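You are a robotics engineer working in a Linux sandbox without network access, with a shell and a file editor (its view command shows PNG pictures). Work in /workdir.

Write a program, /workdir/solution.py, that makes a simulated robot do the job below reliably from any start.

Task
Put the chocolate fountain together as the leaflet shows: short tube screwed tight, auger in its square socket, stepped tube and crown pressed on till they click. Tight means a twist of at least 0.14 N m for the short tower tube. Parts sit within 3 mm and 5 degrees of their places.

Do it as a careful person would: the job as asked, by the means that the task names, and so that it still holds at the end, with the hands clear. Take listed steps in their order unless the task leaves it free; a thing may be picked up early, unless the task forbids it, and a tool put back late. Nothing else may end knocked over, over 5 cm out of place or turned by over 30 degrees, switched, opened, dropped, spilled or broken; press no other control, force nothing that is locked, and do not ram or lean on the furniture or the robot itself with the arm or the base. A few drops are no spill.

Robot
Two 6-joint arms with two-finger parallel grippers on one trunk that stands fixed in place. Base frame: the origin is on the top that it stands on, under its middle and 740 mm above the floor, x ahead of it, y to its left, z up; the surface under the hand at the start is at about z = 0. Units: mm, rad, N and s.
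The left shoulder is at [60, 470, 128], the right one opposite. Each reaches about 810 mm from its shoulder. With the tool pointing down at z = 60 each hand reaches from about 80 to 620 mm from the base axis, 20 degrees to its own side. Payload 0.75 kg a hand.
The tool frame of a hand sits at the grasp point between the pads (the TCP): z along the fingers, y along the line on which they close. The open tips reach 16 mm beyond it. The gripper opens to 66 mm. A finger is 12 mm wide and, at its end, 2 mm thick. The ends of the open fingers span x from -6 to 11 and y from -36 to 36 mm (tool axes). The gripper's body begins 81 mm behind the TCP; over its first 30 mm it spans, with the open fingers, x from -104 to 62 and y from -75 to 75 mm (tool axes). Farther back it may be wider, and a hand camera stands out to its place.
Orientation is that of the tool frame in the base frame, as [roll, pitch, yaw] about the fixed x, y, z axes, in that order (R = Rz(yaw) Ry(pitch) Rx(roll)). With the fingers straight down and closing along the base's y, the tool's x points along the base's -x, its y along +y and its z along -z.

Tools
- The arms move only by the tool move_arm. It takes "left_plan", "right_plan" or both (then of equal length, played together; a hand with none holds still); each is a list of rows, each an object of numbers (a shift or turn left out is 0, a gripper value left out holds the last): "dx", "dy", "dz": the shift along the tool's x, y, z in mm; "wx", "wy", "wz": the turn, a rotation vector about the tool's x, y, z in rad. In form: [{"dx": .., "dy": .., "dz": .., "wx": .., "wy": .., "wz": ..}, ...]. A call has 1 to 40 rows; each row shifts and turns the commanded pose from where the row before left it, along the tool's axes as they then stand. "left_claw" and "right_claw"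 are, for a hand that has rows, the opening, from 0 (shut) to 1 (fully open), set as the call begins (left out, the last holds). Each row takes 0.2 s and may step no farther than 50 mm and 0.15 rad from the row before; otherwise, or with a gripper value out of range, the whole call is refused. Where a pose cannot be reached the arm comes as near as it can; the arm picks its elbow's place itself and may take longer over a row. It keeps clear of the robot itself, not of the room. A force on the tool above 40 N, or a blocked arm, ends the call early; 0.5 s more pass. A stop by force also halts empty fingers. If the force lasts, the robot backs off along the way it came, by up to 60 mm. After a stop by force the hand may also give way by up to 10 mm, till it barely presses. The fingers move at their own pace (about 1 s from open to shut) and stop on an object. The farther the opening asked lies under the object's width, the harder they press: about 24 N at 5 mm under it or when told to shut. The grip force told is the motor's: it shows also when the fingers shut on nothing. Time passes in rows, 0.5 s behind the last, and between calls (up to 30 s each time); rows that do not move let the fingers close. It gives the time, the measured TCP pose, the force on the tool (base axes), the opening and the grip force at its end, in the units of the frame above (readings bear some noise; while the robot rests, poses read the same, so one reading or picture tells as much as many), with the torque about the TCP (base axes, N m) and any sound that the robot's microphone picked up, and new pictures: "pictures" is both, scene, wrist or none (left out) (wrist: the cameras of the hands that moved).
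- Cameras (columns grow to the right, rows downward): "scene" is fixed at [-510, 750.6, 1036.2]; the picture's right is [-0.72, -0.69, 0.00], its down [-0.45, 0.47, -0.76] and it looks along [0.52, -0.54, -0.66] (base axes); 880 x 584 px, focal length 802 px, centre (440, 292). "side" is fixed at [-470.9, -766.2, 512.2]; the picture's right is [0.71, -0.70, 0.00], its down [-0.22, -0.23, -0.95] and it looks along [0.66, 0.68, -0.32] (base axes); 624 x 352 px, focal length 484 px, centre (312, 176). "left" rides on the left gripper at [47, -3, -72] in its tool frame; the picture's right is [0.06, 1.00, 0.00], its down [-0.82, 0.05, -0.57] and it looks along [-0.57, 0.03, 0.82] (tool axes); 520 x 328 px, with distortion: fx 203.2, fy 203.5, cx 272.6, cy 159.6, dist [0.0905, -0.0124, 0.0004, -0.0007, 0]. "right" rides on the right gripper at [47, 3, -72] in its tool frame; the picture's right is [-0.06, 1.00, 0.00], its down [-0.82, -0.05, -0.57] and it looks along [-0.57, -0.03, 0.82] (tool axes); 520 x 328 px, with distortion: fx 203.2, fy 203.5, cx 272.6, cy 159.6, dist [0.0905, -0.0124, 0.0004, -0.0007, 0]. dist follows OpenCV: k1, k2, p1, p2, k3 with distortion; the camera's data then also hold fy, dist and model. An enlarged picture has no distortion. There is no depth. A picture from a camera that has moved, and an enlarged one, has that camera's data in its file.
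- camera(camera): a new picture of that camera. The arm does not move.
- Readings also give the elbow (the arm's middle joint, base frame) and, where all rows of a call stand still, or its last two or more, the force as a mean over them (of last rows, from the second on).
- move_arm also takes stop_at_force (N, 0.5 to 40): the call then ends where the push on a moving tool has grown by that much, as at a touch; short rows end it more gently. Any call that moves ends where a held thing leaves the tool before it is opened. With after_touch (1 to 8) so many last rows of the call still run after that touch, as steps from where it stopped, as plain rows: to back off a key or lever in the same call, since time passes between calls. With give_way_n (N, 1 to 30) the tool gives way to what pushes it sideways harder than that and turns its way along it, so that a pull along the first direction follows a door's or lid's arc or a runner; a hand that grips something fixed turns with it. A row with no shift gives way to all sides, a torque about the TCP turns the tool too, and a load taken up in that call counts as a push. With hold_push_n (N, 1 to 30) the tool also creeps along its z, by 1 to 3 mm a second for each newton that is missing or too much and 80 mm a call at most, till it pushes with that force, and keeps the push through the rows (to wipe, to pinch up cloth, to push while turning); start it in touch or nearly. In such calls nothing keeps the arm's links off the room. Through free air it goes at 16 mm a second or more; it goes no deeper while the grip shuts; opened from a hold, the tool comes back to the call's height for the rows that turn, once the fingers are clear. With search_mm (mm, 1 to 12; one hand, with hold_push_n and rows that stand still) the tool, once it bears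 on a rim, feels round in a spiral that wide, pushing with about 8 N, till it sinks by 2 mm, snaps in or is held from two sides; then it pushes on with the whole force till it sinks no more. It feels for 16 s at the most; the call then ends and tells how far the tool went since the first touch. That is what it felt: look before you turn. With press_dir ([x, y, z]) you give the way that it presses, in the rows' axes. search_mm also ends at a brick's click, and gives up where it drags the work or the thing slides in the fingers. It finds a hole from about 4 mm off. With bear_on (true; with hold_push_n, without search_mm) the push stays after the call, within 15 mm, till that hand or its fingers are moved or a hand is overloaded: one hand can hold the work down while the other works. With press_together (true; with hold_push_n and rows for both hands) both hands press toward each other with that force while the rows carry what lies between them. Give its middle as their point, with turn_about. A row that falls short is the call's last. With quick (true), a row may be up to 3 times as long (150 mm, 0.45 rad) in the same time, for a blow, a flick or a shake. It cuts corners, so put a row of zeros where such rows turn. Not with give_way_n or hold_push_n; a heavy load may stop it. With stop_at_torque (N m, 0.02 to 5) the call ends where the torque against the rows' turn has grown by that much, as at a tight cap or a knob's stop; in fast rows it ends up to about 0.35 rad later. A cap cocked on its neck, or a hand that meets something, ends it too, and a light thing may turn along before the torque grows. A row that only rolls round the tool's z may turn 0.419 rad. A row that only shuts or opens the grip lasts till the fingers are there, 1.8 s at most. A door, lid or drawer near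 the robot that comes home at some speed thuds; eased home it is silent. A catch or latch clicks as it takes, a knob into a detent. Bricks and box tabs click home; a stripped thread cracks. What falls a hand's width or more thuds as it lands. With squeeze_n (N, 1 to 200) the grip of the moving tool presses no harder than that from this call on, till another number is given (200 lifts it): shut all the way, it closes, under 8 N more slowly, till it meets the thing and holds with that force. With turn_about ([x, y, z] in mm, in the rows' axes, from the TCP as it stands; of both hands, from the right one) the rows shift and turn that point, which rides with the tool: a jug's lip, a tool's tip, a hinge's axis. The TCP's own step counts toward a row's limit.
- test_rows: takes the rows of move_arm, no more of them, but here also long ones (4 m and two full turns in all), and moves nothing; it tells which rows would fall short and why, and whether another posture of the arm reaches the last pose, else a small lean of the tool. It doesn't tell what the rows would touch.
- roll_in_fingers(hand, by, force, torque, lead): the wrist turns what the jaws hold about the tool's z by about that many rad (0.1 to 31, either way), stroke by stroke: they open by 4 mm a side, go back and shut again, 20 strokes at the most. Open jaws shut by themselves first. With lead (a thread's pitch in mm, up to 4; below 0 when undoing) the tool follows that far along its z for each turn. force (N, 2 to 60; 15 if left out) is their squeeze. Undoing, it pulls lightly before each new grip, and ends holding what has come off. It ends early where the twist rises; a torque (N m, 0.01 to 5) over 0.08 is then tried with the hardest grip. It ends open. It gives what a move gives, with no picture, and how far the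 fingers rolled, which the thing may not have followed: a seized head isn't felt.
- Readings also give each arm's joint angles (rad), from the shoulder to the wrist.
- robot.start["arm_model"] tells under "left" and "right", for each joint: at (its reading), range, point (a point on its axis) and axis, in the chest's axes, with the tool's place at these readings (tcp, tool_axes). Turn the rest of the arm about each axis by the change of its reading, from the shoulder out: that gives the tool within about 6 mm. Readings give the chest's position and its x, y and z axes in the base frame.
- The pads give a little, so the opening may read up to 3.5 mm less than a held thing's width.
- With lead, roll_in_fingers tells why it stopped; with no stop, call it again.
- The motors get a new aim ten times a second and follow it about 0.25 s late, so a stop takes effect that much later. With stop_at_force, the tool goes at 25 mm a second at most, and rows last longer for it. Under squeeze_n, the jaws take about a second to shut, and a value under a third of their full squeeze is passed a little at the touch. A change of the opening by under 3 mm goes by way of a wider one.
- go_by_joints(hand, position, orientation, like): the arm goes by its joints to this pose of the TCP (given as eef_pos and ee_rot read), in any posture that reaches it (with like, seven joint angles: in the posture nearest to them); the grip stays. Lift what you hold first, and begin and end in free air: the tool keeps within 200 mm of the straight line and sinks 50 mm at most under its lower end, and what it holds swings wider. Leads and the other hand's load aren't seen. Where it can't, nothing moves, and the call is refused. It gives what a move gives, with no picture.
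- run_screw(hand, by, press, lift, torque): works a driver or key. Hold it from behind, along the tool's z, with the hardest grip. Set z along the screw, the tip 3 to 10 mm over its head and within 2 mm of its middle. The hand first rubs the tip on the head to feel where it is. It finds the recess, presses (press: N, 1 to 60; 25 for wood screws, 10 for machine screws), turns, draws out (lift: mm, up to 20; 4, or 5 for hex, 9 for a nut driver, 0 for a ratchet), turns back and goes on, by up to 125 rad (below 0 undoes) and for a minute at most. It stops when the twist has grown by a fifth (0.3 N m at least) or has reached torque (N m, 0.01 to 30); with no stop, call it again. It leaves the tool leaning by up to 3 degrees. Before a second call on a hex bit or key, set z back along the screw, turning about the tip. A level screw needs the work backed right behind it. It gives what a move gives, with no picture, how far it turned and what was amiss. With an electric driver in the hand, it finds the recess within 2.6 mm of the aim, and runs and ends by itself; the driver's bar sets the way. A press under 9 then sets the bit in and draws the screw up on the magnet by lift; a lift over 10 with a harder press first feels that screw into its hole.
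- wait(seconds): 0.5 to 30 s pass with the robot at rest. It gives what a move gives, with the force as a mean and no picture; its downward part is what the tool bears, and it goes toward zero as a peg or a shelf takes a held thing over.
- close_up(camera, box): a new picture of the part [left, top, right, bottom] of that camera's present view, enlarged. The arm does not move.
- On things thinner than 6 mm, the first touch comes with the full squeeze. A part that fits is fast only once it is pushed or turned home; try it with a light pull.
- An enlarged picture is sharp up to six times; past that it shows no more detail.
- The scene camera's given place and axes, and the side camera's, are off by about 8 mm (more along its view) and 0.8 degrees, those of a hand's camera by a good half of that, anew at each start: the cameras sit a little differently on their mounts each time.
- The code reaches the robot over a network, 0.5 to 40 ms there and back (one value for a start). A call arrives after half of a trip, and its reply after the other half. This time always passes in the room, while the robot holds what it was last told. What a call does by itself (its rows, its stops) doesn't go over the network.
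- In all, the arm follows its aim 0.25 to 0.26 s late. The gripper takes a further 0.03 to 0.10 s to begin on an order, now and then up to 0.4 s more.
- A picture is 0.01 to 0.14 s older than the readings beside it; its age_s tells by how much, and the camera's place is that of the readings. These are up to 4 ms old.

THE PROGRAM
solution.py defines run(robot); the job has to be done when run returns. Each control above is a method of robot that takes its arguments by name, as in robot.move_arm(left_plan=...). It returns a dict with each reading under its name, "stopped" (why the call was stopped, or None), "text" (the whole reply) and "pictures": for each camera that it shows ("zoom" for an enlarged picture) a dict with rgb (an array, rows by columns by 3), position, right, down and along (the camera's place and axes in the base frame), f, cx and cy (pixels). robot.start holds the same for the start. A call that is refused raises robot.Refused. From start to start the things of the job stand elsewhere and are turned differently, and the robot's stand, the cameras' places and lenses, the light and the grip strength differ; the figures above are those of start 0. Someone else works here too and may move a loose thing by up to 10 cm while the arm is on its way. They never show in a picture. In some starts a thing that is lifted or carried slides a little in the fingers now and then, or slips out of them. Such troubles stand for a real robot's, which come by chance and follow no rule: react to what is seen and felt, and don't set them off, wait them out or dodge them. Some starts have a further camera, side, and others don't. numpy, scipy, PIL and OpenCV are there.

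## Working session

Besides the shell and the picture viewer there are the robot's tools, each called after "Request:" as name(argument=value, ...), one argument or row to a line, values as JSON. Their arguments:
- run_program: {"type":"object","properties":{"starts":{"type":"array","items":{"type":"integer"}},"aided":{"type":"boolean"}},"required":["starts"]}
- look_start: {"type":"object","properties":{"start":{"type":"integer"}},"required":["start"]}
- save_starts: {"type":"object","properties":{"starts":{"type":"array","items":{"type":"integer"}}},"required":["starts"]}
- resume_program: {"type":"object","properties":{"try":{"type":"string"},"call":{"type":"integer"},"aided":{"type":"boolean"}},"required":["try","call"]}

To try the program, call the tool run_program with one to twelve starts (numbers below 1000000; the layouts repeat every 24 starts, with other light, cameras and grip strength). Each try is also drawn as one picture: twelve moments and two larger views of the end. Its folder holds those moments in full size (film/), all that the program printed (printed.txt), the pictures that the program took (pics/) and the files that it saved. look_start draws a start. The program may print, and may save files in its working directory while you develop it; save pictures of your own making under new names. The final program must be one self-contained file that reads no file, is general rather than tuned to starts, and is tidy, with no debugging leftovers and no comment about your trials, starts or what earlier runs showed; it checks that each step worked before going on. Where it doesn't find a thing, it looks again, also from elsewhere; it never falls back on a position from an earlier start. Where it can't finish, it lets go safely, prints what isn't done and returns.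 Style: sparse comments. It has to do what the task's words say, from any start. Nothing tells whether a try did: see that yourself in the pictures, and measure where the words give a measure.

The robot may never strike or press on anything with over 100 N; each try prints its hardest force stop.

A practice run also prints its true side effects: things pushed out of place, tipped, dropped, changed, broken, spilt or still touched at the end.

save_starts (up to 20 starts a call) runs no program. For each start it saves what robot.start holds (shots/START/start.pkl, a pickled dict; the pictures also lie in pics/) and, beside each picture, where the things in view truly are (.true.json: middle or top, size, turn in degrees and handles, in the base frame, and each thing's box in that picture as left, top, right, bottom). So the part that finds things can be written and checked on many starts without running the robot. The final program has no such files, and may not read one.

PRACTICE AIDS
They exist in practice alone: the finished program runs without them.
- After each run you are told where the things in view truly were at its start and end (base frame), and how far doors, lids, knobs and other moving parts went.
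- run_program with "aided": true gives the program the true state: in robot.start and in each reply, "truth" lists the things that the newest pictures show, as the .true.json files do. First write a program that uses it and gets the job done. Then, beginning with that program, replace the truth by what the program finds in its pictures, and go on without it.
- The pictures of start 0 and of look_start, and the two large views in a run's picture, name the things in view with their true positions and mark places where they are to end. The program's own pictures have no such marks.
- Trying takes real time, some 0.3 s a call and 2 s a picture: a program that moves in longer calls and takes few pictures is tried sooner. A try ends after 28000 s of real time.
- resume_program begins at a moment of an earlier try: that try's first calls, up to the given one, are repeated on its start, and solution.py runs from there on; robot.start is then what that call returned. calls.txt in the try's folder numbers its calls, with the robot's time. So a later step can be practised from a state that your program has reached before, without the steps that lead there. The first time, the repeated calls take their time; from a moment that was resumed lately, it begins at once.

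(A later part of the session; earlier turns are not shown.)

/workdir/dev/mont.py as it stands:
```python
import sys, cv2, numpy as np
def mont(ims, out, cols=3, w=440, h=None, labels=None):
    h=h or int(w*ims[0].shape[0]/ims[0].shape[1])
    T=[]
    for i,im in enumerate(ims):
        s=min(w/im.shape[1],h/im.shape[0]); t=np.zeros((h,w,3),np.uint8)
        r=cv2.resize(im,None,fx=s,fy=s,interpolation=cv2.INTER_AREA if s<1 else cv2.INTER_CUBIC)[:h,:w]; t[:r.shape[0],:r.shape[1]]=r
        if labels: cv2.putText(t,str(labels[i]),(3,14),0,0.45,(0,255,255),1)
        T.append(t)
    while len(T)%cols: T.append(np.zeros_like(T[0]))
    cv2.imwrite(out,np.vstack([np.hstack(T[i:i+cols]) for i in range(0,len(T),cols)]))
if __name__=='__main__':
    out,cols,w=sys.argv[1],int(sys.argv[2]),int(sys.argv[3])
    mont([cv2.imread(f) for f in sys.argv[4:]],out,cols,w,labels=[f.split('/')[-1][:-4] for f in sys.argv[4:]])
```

```bash
cd /workdir/runs/013_start0; cat log.txt | sed 's/ tilt 0//g; s/moved //; s/; the commanded pose is now the measured one//' | cut -c1-190 | head -130
```

```text
    > 109 move_arm {'right_claw': 1.0}  w 66.0 66.0
  m110 t=182 left 13 -> [277.7 473.4 378.4] err [-2.1  3.2  0. ] rot 1.1 F [ 0.8 -2.8 -6.1] w 66.0 
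  m111 t=187 right 22 -> [296.6  -0.5 143.1] err [0.6 0.7 2.6] rot 0.4 F [-3.7 -6.5 -2.6] w 66.0 
  look 112 right short tube d=127 q=0.65 n=558 [ 0.52 -2.52  4.57] 0.7deg chi 0 | true [300.0, 0.0, 120.0] off [-3.6 -0.7  0.1]
  look 113 right base d=212 q=0.73 n=228 [-0.71 -0.12 -0.03] 0.1deg chi 0 | true [300.0, 0.0, 52.0] off [-3.9 -0.8  0. ]
  m114 t=190 right 2 -> [296.6   0.6 128.7] err [ 0.1  1.4 -1.9] rot 0.3 F [ 9.  18.5  3.5] w 66.0 
  m115 t=190 right 1 -> [296.6   0.4 129.1] err [ 0.1  1.2 -1.5] rot 0.3 F [ 8.2 20.3  2.6] w 66.0 
  m116 t=192 right 1 -> [296.1  -0.2 129.7] err [-0.4  0.7 -0.9] rot 0.3 F [ 8.3 19.1  2.3] w 66.0 
  m117 t=192 right 1 -> [296.9  -0.4 130. ] err [ 0.4  0.4 -0.6] rot 0.1 F [ 9.3 17.1  1.9] w 66.0 
SCREW left 4.629284313884241 idle 0.14 off [-0.36 -0.41  0.59] [ 0.25 -0.1  82.63] short tube: [300.0, 0.0, 120.0] turn 124.0 base: [300.0, 0.0, 52.0] turn -90.0
    > 118 move_arm {'right_claw': 0.0}  w 66.0 49.2
    > 119 move_arm {'stop_at_torque': 0.15}  w 66.0 49.2
    > 120 move_arm {'stop_at_torque': 0.15}  w 66.0 49.2
  m120 t=203 right 38 -> [296.1  -0.6 127.6] err [-0.2  0.5  0.8] rot 0.3 F [5.6 9.9 4.5] w 49.2 
    > 121 move_arm {'right_claw': 1.0}  w 66.0 66.0
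  m123 t=215 right 41 -> [295.9  -0.1 127.9] err [-0.4  0.1  0.6] rot 0.1 F [-1.9 -2.9 -1.9] w 66.0 
  look 124 right short tube d=118 q=0.59 n=553 [-0.1  -1.37  2.16] 0.1deg chi 0 | true [300.0, 0.0, 118.0] off [-3.7 -0.8 -0.4]
  look 125 right base d=197 q=0.73 n=124 [ 0.02 -0.01  0.01] 0.1deg chi 0 | true [300.0, 0.0, 52.0] off [-3.9 -0.8  0. ]
  m126 t=217 right 2 -> [296.5  -1.2 128.7] err [ 0.2 -0.4  0.5] rot 0.4 F [ -7.5 -15.8  -4.4] w 66.0 
SCREW left 2.1468524194162057 idle 0.09 off [-0.16  0.39 -0.52] [ 0.13 -0.09 80.15] short tube: [300.0, 0.0, 118.0] turn -174.0 base: [300.0, 0.0, 52.0] turn -90.0
    > 127 move_arm {'right_claw': 0.0}  w 66.0 49.2
    > 128 move_arm {'stop_at_torque': 0.15}  w 66.0 49.2
    > 129 move_arm {'stop_at_torque': 0.15}  w 66.0 45.6
  m129 t=229 right 38 -> [300.5   1.9 126.3] err [4.2 2.7 1.3] rot 1.5 F [1.1 0.8 0.9] w 45.6 
    > 130 move_arm {'right_claw': 1.0}  w 66.0 65.6
  m132 t=241 right 41 -> [305.8  -2.5 125. ] err [ 6.4 -3.1 -0.3] rot 0.8 F [-1.2 -6.2 -0.8] w 66.0 
  look 133 right short tube d=120 q=0.17 n=598 [12.8  -8.03 -1.72] 1.3deg REJECTED | true [317.0, -6.0, 116.0] off [-20.7   5.2   1.7]
  look 134 right base d=196 q=0.65 n=117 [15.99 -7.82 -5.36] 0.2deg chi 0 | true [317.0, -6.0, 52.0] off [-6.1 -0.   0. ]
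  m135 t=243 right 2 -> [300.2  -3.2 128.8] err [ 3.9 -2.4  0.6] rot 0.3 F [ -4.9 -19.   -5.7] w 66.0 
  m136 t=244 right 1 -> [300.5  -2.7 126.7] err [ 4.2 -1.9 -1.5] rot 0.5 F [ 3.6 -0.5  1.7] w 66.0 
  m137 t=245 right 1 -> [299.8  -3.3 127.4] err [ 3.5 -2.5 -0.7] rot 0.5 F [ -3.9 -16.5  -6.2] w 66.0 
  m138 t=246 right 1 -> [299.7  -3.3 128.5] err [ 3.3 -2.5  0.4] rot 0.5 F [ 1.2 -4.4  0.3] w 66.0 
SCREW left 2.1329040694039065 idle -0.11 off [-3.34  2.5  -0.36] [-14.64   5.21  80.13] short tube: [317.0, -6.0, 116.0] turn 22.0 base: [317.0, -6.0, 52.0] turn -90.0
    > 139 move_arm {'right_claw': 0.0}  w 66.0 48.8
    > 140 move_arm {'stop_at_torque': 0.15} stopped in row 9 (right hand): the torque grew by the amount asked w 66.0 48.0
  m140 t=253 right 38 -> [293.   -1.6 129.5] err [-15.2  -7.5   4.7] rot 121.2 F [-0.9 -4.2 -0.7] w 48.0 stopped in row 9 (right hand): the torque grew by the amount asked
    > 141 move_arm {'right_claw': 1.0}  w 66.0 66.0
  m142 t=257 right 9 -> [293.1  -1.5 129.6] err [ 0.5  2.  -0.5] rot 0.6 F [2.6 4.9 2.3] w 66.0 
  look 143 right short tube d=121 q=0.60 n=576 [ 4.3  -3.79 -0.37] 0.1deg chi 0 | true [308.0, -2.0, 116.0] off [-7.   0.3 -0.2]
  look 144 right base d=198 q=0.75 n=184 [-9.91  3.95  2.5 ] 0.1deg chi 0 | true [308.0, -2.0, 52.0] off [-5.9 -0.1  0.1]
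  m145 t=259 right 2 -> [300.6  -2.7 125.3] err [-1.5 -0.4 -0.9] rot 0.4 F [ -8.5 -17.3  -4. ] w 66.0 
  m146 t=260 right 1 -> [301.   -2.1 125.5] err [-1.2  0.1 -0.7] rot 0.4 F [ -9.  -15.9  -2.9] w 66.0 
  m147 t=261 right 1 -> [301.7  -2.8 126.3] err [-0.5 -0.5  0.1] rot 0.3 F [-3.2 -7.5 -5.5] w 66.0 
SCREW left 0.13591711150517938 idle 0.04 off [ 0.46  0.48 -0.15] [-0.06 -0.17 78.14] short tube: [308.0, -2.0, 116.0] turn -37.0 base: [308.0, -2.0, 52.0] turn -82.0
    > 148 move_arm {'right_claw': 0.0}  w 66.0 47.8
  m149 t=264 right 1 -> [302.3  -2.3 126.2] err [0. 0. 0.] rot 0.3 F [ -5.5 -12.   -0.4] w 47.8 
   twist 0.36
    > 150 move_arm {'right_claw': 1.0}  w 66.0 65.8
  m151 t=270 right 20 -> [302.8  -1.  127.2] err [0.6 1.4 0.7] rot 0.6 F [5.3 9.8 3.7] w 65.8 
  look 152 right short tube d=120 q=0.59 n=581 [ 0.1   0.14 -0.1 ] 0.2deg chi 0 | true [308.0, -2.0, 116.0] off [-6.  -0.3 -0.2]
  look 153 right base d=195 q=0.77 n=129 [ 0.1  -0.16 -0.31] 0.1deg chi 0 | true [308.0, -2.0, 52.0] off [-6.1 -0.4  0.1]
  m154 t=272 right 2 -> [302.1  -3.7 124.9] err [ 0.1 -1.4 -1.3] rot 0.5 F [ 5.8 10.4  1.3] w 65.8 
  m155 t=273 right 1 -> [301.9  -2.4 125. ] err [-0.2 -0.1 -1.2] rot 0.2 F [-1.2 -4.2 -3.7] w 65.8 
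  m156 t=274 right 1 -> [302.4  -3.2 125.5] err [ 0.3 -0.9 -0.7] rot 0.3 F [-3.  -4.9 -4.7] w 65.8 
  m157 t=275 right 1 -> [302.   -2.9 126.9] err [-0.  -0.6  0.6] rot 0.2 F [-4.5 -9.8 -3.5] w 65.8 
  m158 t=277 right 6 -> [268.4 -64.2 161.9] err [-1.   0.6 -0.1] rot 0.2 F [ 6.6 13.2  1.6] w 65.8 
  look left short tube: not in view
  look 159 right short tube d=187 q=0.65 n=875 [ 0.12 -0.03 -0.19] 0.1deg chi 0 | true [308.0, -2.0, 116.0] off [-6.  -0.3 -0.2]
PLACED short tube [ 0.1   0.16 78.21] [ 0.03  0.03 -0.  ] short tube: [308.0, -2.0, 116.0] turn -38.0 base: [308.0, -2.0, 52.0] turn -82.0
  m160 t=281 right 15 -> [312.2  -6.5 219.1] err [-0.8 -0.2  0.6] rot 0.4 F [-12.6 -17.3  -8.9] w 65.8 
  look 162 right base d=295 q=0.43 n=108 [-0.25 -0.13  0.03] 0.0deg chi 0 | true [308.0, -2.0, 52.0] off [-6.2 -0.5  0.1]
CHECKPOINT 163 before auger
===== auger right 35 [36.55 62.67]
    > 164 move_arm {'right_claw': 1.0}  w 66.0 65.8
  m164 t=288 right 14 -> [ 124.9 -272.3  242.6] err [-0.6 -1.4  2.8] rot 1.2 F [0.  3.7 5.1] w 65.8 
  look 165 right auger d=274 q=0.42 n=148 [ 1.9   0.12 -0.58] 0.3deg chi 0 | true [132.0, -268.0, 101.0] off [-4.2 -1.4 -0.4]
  m166 t=290 right 1 -> [ 124.6 -270.3  226.4] err [-0.8  0.7 -1.7] rot 0.3 F [-1.9  1.4  4.9] w 65.8 
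  m167 t=291 right 2 -> [ 125.  -271.   199.3] err [-0.3 -0.1 -0.8] rot 0.1 F [-0.7  0.1  5.7] w 65.8 
  m168 t=292 right 1 -> [ 125.9 -271.7  193.5] err [ 0.5 -0.7 -0.5] rot 0.5 F [0.5 2.2 5.6] w 65.8 
  look 169 right auger d=228 q=0.57 n=294 [-0.29 -0.02 -0.1 ] 0.2deg chi 2 | true [132.0, -268.0, 101.0] off [-4.3 -1.4 -0.4]
    > 170 move_arm {'right_claw': 0.0}  w 66.0 10.4
  m171 t=296 right 4 -> [ 125.8 -272.4  236.5] err [-0.3 -1.3 -1.7] rot 0.5 F [ 2.  -3.6 -6.4] w 10.4 
  look 172 right auger* d=226 q=0.54 n=238 [-0.17 -0.27 -0.29] 0.3deg chi 0 | true [132.0, -271.0, 145.0] off [-4.8 -0.5 -0.2]
  m173 t=300 left 13 -> [237.6 114.7 180.6] err [-3.6 -0.2 -6.1] rot 1.1 F [-0.1 -0.6  4.9] w 66.0 
  look 174 left base d=299 q=0.70 n=436 [0.65 0.   0.06] 0.1deg chi 0 | true [308.0, -2.0, 52.0] off [-6.  -0.4  0.1]
  m175 t=303 right 10 -> [302.7  -3.2 354.3] err [ 2.   1.4 -1.4] rot 0.4 F [ -5.9 -12.  -10.6] w 10.4 
  m176 t=304 right 1 -> [300.7  -3.4 350.2] err [-0.3  1.4 -0.3] rot 0.5 F [ 8.1 14.7 11. ] w 10.4 
  look 177 right auger* d=226 q=0.54 n=231 [-0.81 -0.21 -0.56] 0.3deg chi 0 | true [307.0, -2.0, 259.0] off [-5.2 -0.3 -0.5]
  look 178 left auger* d=225 q=0.51 n=495 [-0.09  0.57 -0.08] 0.1deg chi 0 | true [307.0, -2.0, 259.0] off [-5.3 -0.3 -0.1]
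  look 179 left short tube d=253 q=0.56 n=726 [-0.06  0.42  0.45] 0.1deg chi 2 | true [308.0, -2.0, 116.0] off [-5.9 -0.4  0.1]
  look right short tube: not in view
  m180 t=307 right 1 -> [299.7  -3.5 344.2] err [-1.3  1.  -0.5] rot 0.1 F [ 7.  14.3  9.6] w 10.4 
  m181 t=308 right 1 -> [301.2  -4.4 342.8] err [ 0.3  0.4 -1. ] rot 0.3 F [ 7. 14.  9.] w 10.4 
  m182 t=309 right 5 -> [301.7  -4.7 332.2] err [ 0.1  0.1 -0.5] rot 0.1 F [ 6.6 14.8  8.1] w 10.4 
gate Gate(part='short tube', high=75, low=0, tight=False) 0 [-0.7   0.83  2.17] -> [-0.17  0.61 -8.47]
  m183 t=311 right 3 -> [301.2  -5.6 290.6] err [ 0.2 -1.2 -0.5] rot 0.2 F [ 7.  12.8  7.1] w 10.4 
  look 184 right auger* d=226 q=0.54 n=237 [-0.42 -0.04  0.29] 0.1deg chi 0 | true [307.0, -3.0, 199.0] off [-4.8 -0.4 -0.1]
  look 185 left auger* d=243 q=0.52 n=427 [-0.39  0.02  0.1 ] 0.2deg chi 0 | true [307.0, -3.0, 199.0] off [-5.  -0.5 -0.1]
  look 186 left base d=298 q=0.71 n=424 [-0.13  0.32  0.2 ] 0.1deg chi 4 | true [308.0, -2.0, 52.0] off [-6.  -0.3  0. ]
  look 187 right base d=326 q=0.69 n=99 [-0.82  0.15  0.43] 0.1deg chi 2 | true [308.0, -2.0, 52.0] off [-5.9 -0.3  0. ]
  m188 t=314 right 1 -> [300.6  -4.5 285.2] err [-0.4  0.1 -0. ] rot 0.7 F [5.1 8.2 5.6] w 10.4 
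  m189 t=315 right 1 -> [299.2  -4.2 285.1] err [ 0.2 -0.2  0.3] rot 0.1 F [ 6.7 13.5  5.6] w 10.4 
  m190 t=316 right 5 -> [299.3  -3.8 273.5] err [-0.3  0.3  0.3] rot 0.1 F [ 5.9 12.8  5.4] w 10.4 
  look 191 right auger* d=226 q=0.56 n=236 [-0.17 -0.14 -0.16] 0.1deg chi 0 | true [306.0, -1.0, 182.0] tilt 1 off [-4.7 -0.9 -0.3]
gate Gate(part='base', high=94, low=0, tight=True) 0 [-0.15 -0.33  3.97] -> [ 0.05 -0.17 -7.79]
CHECKPOINT 192 in auger
  m193 t=319 right 3 -> [301.3  -4.6 264.6] err [0.2 0.1 2.4] rot 0.4 F [ 5.1 12.4  5.7] w 10.4 
  look 194 right auger* d=226 q=0.53 n=229 [-0.59 -0.45 -1.3 ] 0.5deg chi 0 | true [307.0, -2.0, 174.0] off [-4.8 -0.3 -1.1]
  look 195 left auger* d=253 q=0.53 n=371 [ 0.48 -0.25 -0.15] 0.1deg chi 0 | true [307.0, -2.0, 174.0] off [-4.6 -0.1 -1.3]
STATE lowered [ 0.23  0.19 77.16] [-0.06  0.02  0.  ] tool [301.34  -4.48 264.59] [ 5.1 12.4  5.7] in hand [107.3   -0.33 153.64] auger: [307.0, -2.0, 174.0] turn -83.0 base: [308.0, -2.0, 5
    > 196 move_arm {'right_claw': 1.0}  w 66.0 65.4
  m197 t=324 right 6 -> [262.9 -76.2 299.3] err [-0.2  0.6  4.8] rot 0.7 F [5.5 8.4 4.2] w 65.4 
  look 198 left auger d=253 q=0.57 n=345 [ 0.04  0.19 -0.  ] 0.4deg chi 0 | true [308.0, -2.0, 174.0] off [-6.1  0.3 -1.2]
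  look 199 right auger d=293 q=0.58 n=405 [-0.32  0.49  0.43] 0.4deg chi 4 | true [308.0, -2.0, 174.0] off [-5.7  0.2 -1.1]
PLACED auger [ 0.35  0.25 77.37] [-0.19 -0.08  0.  ] auger: [308.0, -2.0, 174.0] turn -83.0 base: [308.0, -2.0, 52.0] turn -82.0
CHECKPOINT 200 before large tier
===== large tier left 58 [-115.88 -107.85]
  m201 t=330 right 14 -> [ 279.6 -472.2  377.2] err [-0.6 -2.2 -1.1] rot 1.1 F [-0.1  1.2 -6.3] w 65.4 
    > 202 move_arm {'left_claw': 1.0}  w 66.0 65.4
  m202 t=334 left 16 -> [355.  217.2  84.3] err [ 1.1 -1.2  0.2] rot 0.5 F [-6.7  2.4  2.3] w 66.0 
  look 203 left large tier d=126 q=0.54 n=490 [ 0.13  0.19 -0.33] 0.1deg chi 0 | true [355.0, 213.0, 21.0] off [-3.9 -0.1  0.1]
  m204 t=336 left 1 -> [354.1 217.7  72.9] err [ 0.3 -0.8  0.7] rot 0.2 F [ 1.5 -1.4  3.8] w 66.0 
  m205 t=337 left 2 -> [354.6 217.4  49.8] err [ 0.8 -1.1  0.7] rot 0.3 F [ 2.7 -1.   3.9] w 66.0 
  m206 t=338 left 1 -> [353.8 217.6  43.8] err [-0.  -0.8  0.7] rot 0.4 F [ 1.3 -2.1  3.8] w 66.0 
  look 207 left large tier d=104 q=0.67 n=135 [ 0.19  0.2  -0.05] 0.1deg chi 2 | true [355.0, 213.0, 21.0] off [-3.8 -0.   0.1]
    > 208 move_arm {'left_claw': 0.0}  w 51.4 65.4
  m209 t=341 left 3 -> [352.2 218.6  80.5] err [-1.5  1.8 -5.9] rot 1.2 F [-1.1  0.4 -8. ] w 51.4 
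  look 210 left large tier* d=103 q=0.65 n=126 [ 0.63 -0.01 -0.24] 0.2deg chi 0 | true [354.0, 215.0, 56.0] tilt 1 off [-3.9  0.1  0.1]
  m211 t=345 right 12 -> [ 232.7 -129.5  256.3] err [-1.2 -0.1 -6. ] rot 0.7 F [2.3 0.4 5.5] w 65.4 
  look 212 right base d=350 q=0.77 n=398 [-0.7   0.23 -0.14] 0.1deg chi 0 | true [308.0, -2.0, 52.0] off [-5.9 -0.4  0.1]
  m213 t=351 left 21 -> [304.3   1.2 324.7] err [ 0.8 -1.6 -4.2] rot 0.8 F [0.7 0.5 2.1] w 51.0 
  m214 t=352 left 2 -> [305.2   2.  292.9] err [ 1.7 -0.7 -4. ] rot 0.7 F [ 10.6 -11.9   3.3] w 51.0 
  look 215 left large tier* d=103 q=0.70 n=329 [ 0.02 -1.26 -0.2 ] 0.3deg chi 0 | true [310.0, -1.0, 268.0] off [-6.2 -0.8 -0.7]
  look 216 right large tier* d=224 q=0.70 n=201 [-0.46  0.67  0.4 ] 0.2deg chi 1 | true [310.0, -1.0, 268.0] off [-5.7 -0.6 -0.2]
  look 217 right auger d=294 q=0.53 n=519 [0.23 0.04 0.26] 0.4deg chi 4 | true [308.0, -2.0, 174.0] off [-5.6  0.3 -1. ]
  look left auger: not in view
  m218 t=354 left 1 -> [305.    2.  289.9] err [ 1.5 -0.4 -2.4] rot 0.5 F [ 10.6 -10.1   2.3] w 51.0 
  m219 t=355 left 1 -> [304.1   2.5 287.8] err [ 0.6  0.2 -1.8] rot 0.1 F [ 10.9 -10.2   2.1] w 51.0 
  m220 t=357 left 3 -> [303.5   3.2 282.3] err [-0.3  0.8  1.9] rot 0.2 F [ 2.1 -1.9  4.6] w 51.0 
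gate Gate(part='auger', high=191, low=26.8, tight=False) 0 [ 0.55  0.17 -0.58] -> [-0.02  0.94 -6.06]
```

```bash
cd /workdir/runs/013_start0; cat log.txt | sed 's/ tilt 0//g; s/moved //; s/; the commanded pose is now the measured one//' | cut -c1-250 | tail -n +131 | grep -v "^  File\|^    [a-z~^]"; ls fits | tail -12 | tr '\n' ' '; python3 ../../dev/mont.py /tmp/m.png 3 440 snaps/*socket.png fits/162* $(ls fits/* | tail -4)
```

```text
  m221 t=359 left 7 -> [300.9   0.6 187.3] err [-2.4 -0.7  4. ] rot 0.2 F [ 1.8 -0.5  3. ] w 51.0 
  look 222 left large tier* d=103 q=0.63 n=287 [-0.08 -0.04  0.02] 0.1deg chi 0 | true [305.0, -3.0, 161.0] off [-5.3 -0.3  0.7]
  look 223 right large tier* d=254 q=0.60 n=371 [ 0.04 -0.63  0.03] 0.2deg chi 4 | true [305.0, -3.0, 161.0] off [-5.5 -0.6  0.4]
  look right short tube: not in view
  look left short tube: not in view
  m224 t=361 left 1 -> [302.2   1.4 176.8] err [-1.  -0.2 -0.5] rot 0.5 F [-0.2 -0.2  2.4] w 51.0 
  m225 t=362 left 1 -> [302.4   1.4 175.7] err [-1.1 -0.2 -0.8] rot 0.3 F [-6.7  6.4  0. ] w 51.0 
  m226 t=363 left 1 -> [302.6   1.4 175.6] err [-1.1 -0.1  0.1] rot 0.0 F [-6.   6.1  0.1] w 51.0 
  m227 t=364 left 1 -> [303.7   1.9 175.4] err [0.1 0.3 0.2] rot 0.1 F [-5.3  5.7 -0.2] w 51.0 
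  m228 t=365 left 4 -> [303.6   1.8 166. ] err [-0.1  0.1  0.5] rot 0.3 F [ 0.2 -2.1  4. ] w 51.0 
  look 229 left large tier* d=103 q=0.61 n=298 [-0.09  0.19 -0.29] 0.1deg chi 0 | true [308.0, -2.0, 141.0] off [-5.8 -0.1 -0.6]
gate Gate(part='short tube', high=75, low=26.8, tight=True) 0 [0.14 0.32 1.95] -> [ 0.06  0.5  -7.33]
CHECKPOINT 230 in large tier
  m231 t=368 left 4 -> [303.7   0.9 153.7] err [ 0.3 -0.4  3.8] rot 0.6 F [0.5 2.8 4.1] w 50.8 
  look 232 left large tier* d=103 q=0.51 n=127 [-0.11  0.13 -0.47] 0.7deg chi 0 | true [308.0, -2.0, 128.0] off [-5.7 -0.9  0.2]
  look 233 right large tier* d=274 q=0.67 n=286 [ 0.05 -0.2  -0.16] 0.1deg chi 0 | true [308.0, -2.0, 128.0] off [-5.8 -1.   0. ]
STATE lowered [  0.04  -0.41 106.95] [ 0.12 -0.1   0.  ] tool [303.6    0.81 153.58] [0.5 2.8 4.1] in hand [38.02 -0.55 27.17] large tier: [308.0, -2.0, 128.0] turn 5.0 base: [308.0, -2.0, 52.0] turn -82.0
    > 234 move_arm {'left_claw': 1.0}  w 65.6 65.4
  m235 t=373 left 7 -> [331.5  83.5 179.2] err [ 0.8 -0.4  2.4] rot 0.7 F [ 9.4 -7.5 -1.7] w 65.6 
  look 236 left large tier d=193 q=0.57 n=258 [-0.13  0.05 -0.32] 0.1deg chi 0 | true [308.0, -2.0, 128.0] off [-5.8 -0.8  0. ]
  look 237 right large tier d=274 q=0.66 n=303 [0.04 0.24 0.07] 0.1deg chi 0 | true [308.0, -2.0, 128.0] off [-5.8 -0.7  0.2]
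PLACED large tier [  0.04   0.03 107.14] [ 0.01 -0.04  0.  ] large tier: [308.0, -2.0, 128.0] turn 5.0 base: [308.0, -2.0, 52.0] turn -82.0
CHECKPOINT 238 before stepped tube
===== stepped tube right 35 [129.61  77.63]
  m239 t=382 left 24 -> [279.  473.4 380.1] err [-0.8  3.3  1.9] rot 1.1 F [ 1.2  1.1 -3.2] w 65.6 
    > 240 move_arm {'right_claw': 1.0}  w 65.6 65.4
  m240 t=385 right 9 -> [110.6 -61.7 157.7] err [ 2.  -0.4  1.8] rot 0.3 F [-2.9 -9.1 -1.8] w 65.4 
  look 241 right stepped tube d=200 q=0.83 n=334 [-0.08  0.71 -0.44] 0.2deg chi 1 | true [112.0, -58.0, 56.0] off [-5.5 -1.4  0.2]
  m242 t=386 right 1 -> [109.7 -60.  146.1] err [1.3 1.7 2. ] rot 0.2 F [1.9 1.6 4.6] w 65.4 
  m243 t=387 right 1 -> [108.9 -61.2 145.5] err [0.5 0.4 1.4] rot 0.2 F [ 3.9  9.8 -0.1] w 65.4 
  m244 t=389 right 6 -> [108.6 -61.   70.5] err [0.2 0.6 0.4] rot 0.3 F [1.4 2.1 4.5] w 65.4 
  m245 t=390 right 1 -> [108.1 -61.4  64.3] err [-0.3  0.3  0.2] rot 0.1 F [0.1 1.3 3.8] w 65.4 
  look 246 right stepped tube d=118 q=0.68 n=203 [0.43 0.08 0.57] 0.1deg chi 3 | true [112.0, -58.0, 56.0] off [-5.8 -1.3  0.2]
    > 247 move_arm {'right_claw': 0.0}  w 65.6 39.0
  m248 t=395 right 7 -> [107.3 -63.7 152.5] err [-0.6 -2.3 -3.1] rot 0.6 F [ 0.1  0.4 -7.8] w 39.0 
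  look 249 right stepped tube* d=118 q=0.62 n=193 [ 0.19 -0.16  0.14] 0.2deg chi 0 | true [111.0, -61.0, 145.0] off [-5.5 -0.8 -0.2]
  m250 t=399 left 12 -> [240.9 114.4 272.5] err [-0.7 -0.4 -3.4] rot 0.6 F [ 0.2 -1.6  4.5] w 65.6 
  look 251 left base d=366 q=0.73 n=309 [-0.34  0.15  0.27] 0.1deg chi 1 | true [308.0, -2.0, 52.0] off [-5.9 -0.7  0. ]
  m252 t=403 right 13 -> [304.8  -5.4 342.8] err [ 2.8 -1.1 -4.8] rot 0.9 F [ -8.7 -12.9 -10.9] w 38.6 
  m253 t=404 right 1 -> [303.5  -2.4 341.1] err [ 1.4  1.8 -1.1] rot 0.2 F [ 9.7 14.6  9.5] w 38.6 
  look 254 right stepped tube* d=118 q=0.58 n=184 [-0.13 -0.5  -0.65] 0.1deg chi 0 | true [309.0, 0.0, 333.0] off [-5.2 -0.7  0.2]
  look 255 left stepped tube* d=220 q=0.50 n=138 [-0.51  0.06 -0.24] 0.0deg chi 0 | true [309.0, 0.0, 333.0] off [-5.6 -0.7  0.2]
  look 256 left auger d=307 q=0.51 n=450 [-0.37  0.39 -0.06] 0.2deg chi 3 | true [308.0, -2.0, 174.0] off [-5.7 -0.1 -0.8]
  look right auger: not in view
  m257 t=407 right 1 -> [302.6  -3.7 337.1] err [ 0.5 -0.1  0.5] rot 0.3 F [ 9.6 14.9  8.6] w 38.6 
  m258 t=409 right 6 -> [302.9  -3.3 323.9] err [ 0.6  0.3 -0.7] rot 0.3 F [ 8.8 14.9  8.2] w 38.6 
gate Gate(part='auger', high=191, low=0, tight=False) 0 [ 0.55 -0.19  4.53] -> [ 0.76  0.2  -8.69]
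  m259 t=410 right 1 -> [302.3  -3.  313.5] err [ 0.2  0.6 -1.1] rot 0.4 F [ 7.1 14.5  7.6] w 38.6 
  m260 t=410 right 1 -> [302.3  -3.2 308.6] err [0.2 0.4 0.1] rot 0.3 F [ 7.4 14.   6.7] w 38.6 
  m261 t=412 right 5 -> [300.5  -3.3 296.7] err [-1.8  0.1  0.2] rot 0.5 F [ 8.2 13.8  6. ] w 38.6 
gate Gate(part='auger', high=163, low=0, tight=False) 0 [0.18 0.45 4.08] -> [-1.87  0.7  -7.84]
  m262 t=414 right 5 -> [301.2  -4.4 228.1] err [-0.9  0.   0.7] rot 0.3 F [-2.1 -1.4  0.5] w 38.6 
  look 263 right stepped tube* d=118 q=0.63 n=184 [0.06 0.03 0.03] 0.1deg chi 0 | true [307.0, -2.0, 220.0] off [-5.6 -0.7  0.2]
  look 264 left stepped tube* d=253 q=0.59 n=346 [-0.14 -0.06  0.42] 0.2deg chi 1 | true [307.0, -2.0, 220.0] off [-5.6 -0.9  0.1]
  look 265 left short tube d=305 q=0.60 n=427 [ 0.24  0.03 -0.06] 0.1deg chi 2 | true [308.0, -2.0, 116.0] off [-5.8 -0.6 -0. ]
  look 266 right short tube d=192 q=0.39 n=198 [-0.15  0.08  0.06] 0.0deg chi 0 | true [308.0, -2.0, 116.0] off [-5.7 -0.6 -0. ]
  m267 t=417 right 1 -> [301.9  -4.1 223.8] err [-0.1  0.1  2.6] rot 0.3 F [0.9 1.5 3.3] w 38.6 
  m268 t=419 right 6 -> [301.9  -3.9 208.9] err [-0.   0.4 -0.4] rot 0.3 F [1.6 3.5 4.5] w 38.6 
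  look 269 right stepped tube* d=117 q=0.64 n=184 [ 0.05 -0.17 -0.31] 0.4deg chi 0 | true [308.0, -1.0, 201.0] off [-5.8 -1.2  0.1]
gate Gate(part='short tube', high=75, low=0, tight=True) 0 [-0.06  0.33  6.61] -> [ 0.07  0.32 -8.4 ]
CHECKPOINT 270 in stepped tube
    > 271 move_arm {} heard: snap w 65.6 38.6
  m271 t=422 right 2 -> [301.9  -4.2 204.8] err [-0.1 -0.   2.9] rot 0.4 F [1.8 2.2 8.4] w 38.6 
  look 272 right stepped tube* d=117 q=0.63 n=184 [ 0.2  -0.19 -0.67] 0.8deg chi 0 | true [308.0, -2.0, 197.0] off [-5.9 -0.6  0. ]
  look 273 left stepped tube* d=266 q=0.57 n=325 [0.02 0.4  0.19] 0.1deg chi 1 | true [308.0, -2.0, 197.0] off [-5.8 -0.8  0.3]
STATE lowered [ -0.11  -0.46 141.3 ] [-0.3   0.08  0.  ] tool [301.9   -4.29 204.86] [1.8 2.2 8.4] in hand [35.88  0.45 52.49] stepped tube: [308.0, -2.0, 197.0] turn -84.0 base: [308.0, -2.0, 52.0] turn -82.0
    > 274 move_arm {'hold_push_n': 8, 'press_dir': [0.580481102724551, 0.005691671428677821, 0.8142538266757098]}  w 65.6 38.4
  look 275 right stepped tube* d=117 q=0.62 n=181 [ 0.11 -0.33 -0.6 ] 0.8deg chi 0 | true [308.0, -2.0, 197.0] off [-5.9 -0.5  0.1]
  look 276 left stepped tube* d=265 q=0.58 n=329 [0.09 0.07 0.34] 0.1deg chi 1 | true [308.0, -2.0, 197.0] off [-5.8 -0.6  0.2]
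STATE pressed 8 [ -0.11  -0.36 141.2 ] [-0.31  0.1   0.  ] tool [301.83  -4.27 204.79] [ 1.2  0.1 11.6] in hand [36.47  0.54 52.11] stepped tube: [308.0, -2.0, 197.0] turn -85.0 base: [308.0, -2.0, 52.0] turn -82.0
    > 277 move_arm {'hold_push_n': 15, 'press_dir': [0.590600990166954, 0.007735403999613043, 0.806926659578661]}  w 65.6 38.2
  look 278 right stepped tube* d=116 q=0.62 n=179 [-0.14 -0.19 -1.94] 1.6deg chi 0 | true [308.0, -1.0, 198.0] tilt 1 off [-5.9 -0.6 -0.6]
  look 279 left stepped tube* d=264 q=0.56 n=328 [ 0.25 -0.05  0.26] 0.0deg chi 1 | true [308.0, -1.0, 198.0] tilt 1 off [-5.7 -0.6 -0.6]
STATE pressed 15 [  0.03   0.42 141.39] [-0.59  0.05  0.  ] tool [301.89  -3.13 204.56] [-3.7 -5.5 18.3] in hand [37.71  0.4  50.71] stepped tube: [308.0, -1.0, 198.0] turn -86.0 tilt 1 base: [308.0, -2.0, 52.0] turn -82.0
    > 280 move_arm {'hold_push_n': 25, 'press_dir': [0.6095252565272107, 0.007885871607385587, 0.7927274277356816]}  w 65.6 38.0
  look 281 right stepped tube* d=115 q=0.27 n=288 [ 1.96  5.5  -5.33] 2.8deg REJECTED | true [307.0, 1.0, 198.0] tilt 1 off [-3.9  3.  -9.7]
  look 282 right stepped tube* d=115 q=0.23 n=163 [ 0.62 -7.08  6.61] 18.6deg REJECTED | true [307.0, 1.0, 198.0] tilt 1 off [-3.9  3.  -9.7]
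Traceback (most recent call last):
<run_path>.Trouble: the stepped tube does not show in the hand

left dq [-0.16  0.   -0.26  1.47  0.48 -4.38] dp [-1.8   2.23  0.21] cam [ 50.4   -1.18 -74.48] [ 0.42 -0.17  0.1 ]
right dq [-0.32  0.05 -0.08  1.31  2.1   0.33] dp [ 2.06 -2.63 -0.42] cam [ 44.32   0.09 -63.81] [ 0.17 -0.09  0.18]
cpu 42.310331994 unknowns 594
264_left_steppedtube.jpg 265_left_shorttube.jpg 266_right_shorttube.jpg 269_right_steppedtube.jpg 272_right_steppedtube.jpg 273_left_steppedtube.jpg 275_right_steppedtube.jpg 276_left_steppedtube.jpg 278_right_steppedtube.jpg 279_left_steppedtube.jpg 281_right_steppedtube.jpg 282_right_steppedtube.jpg 
```

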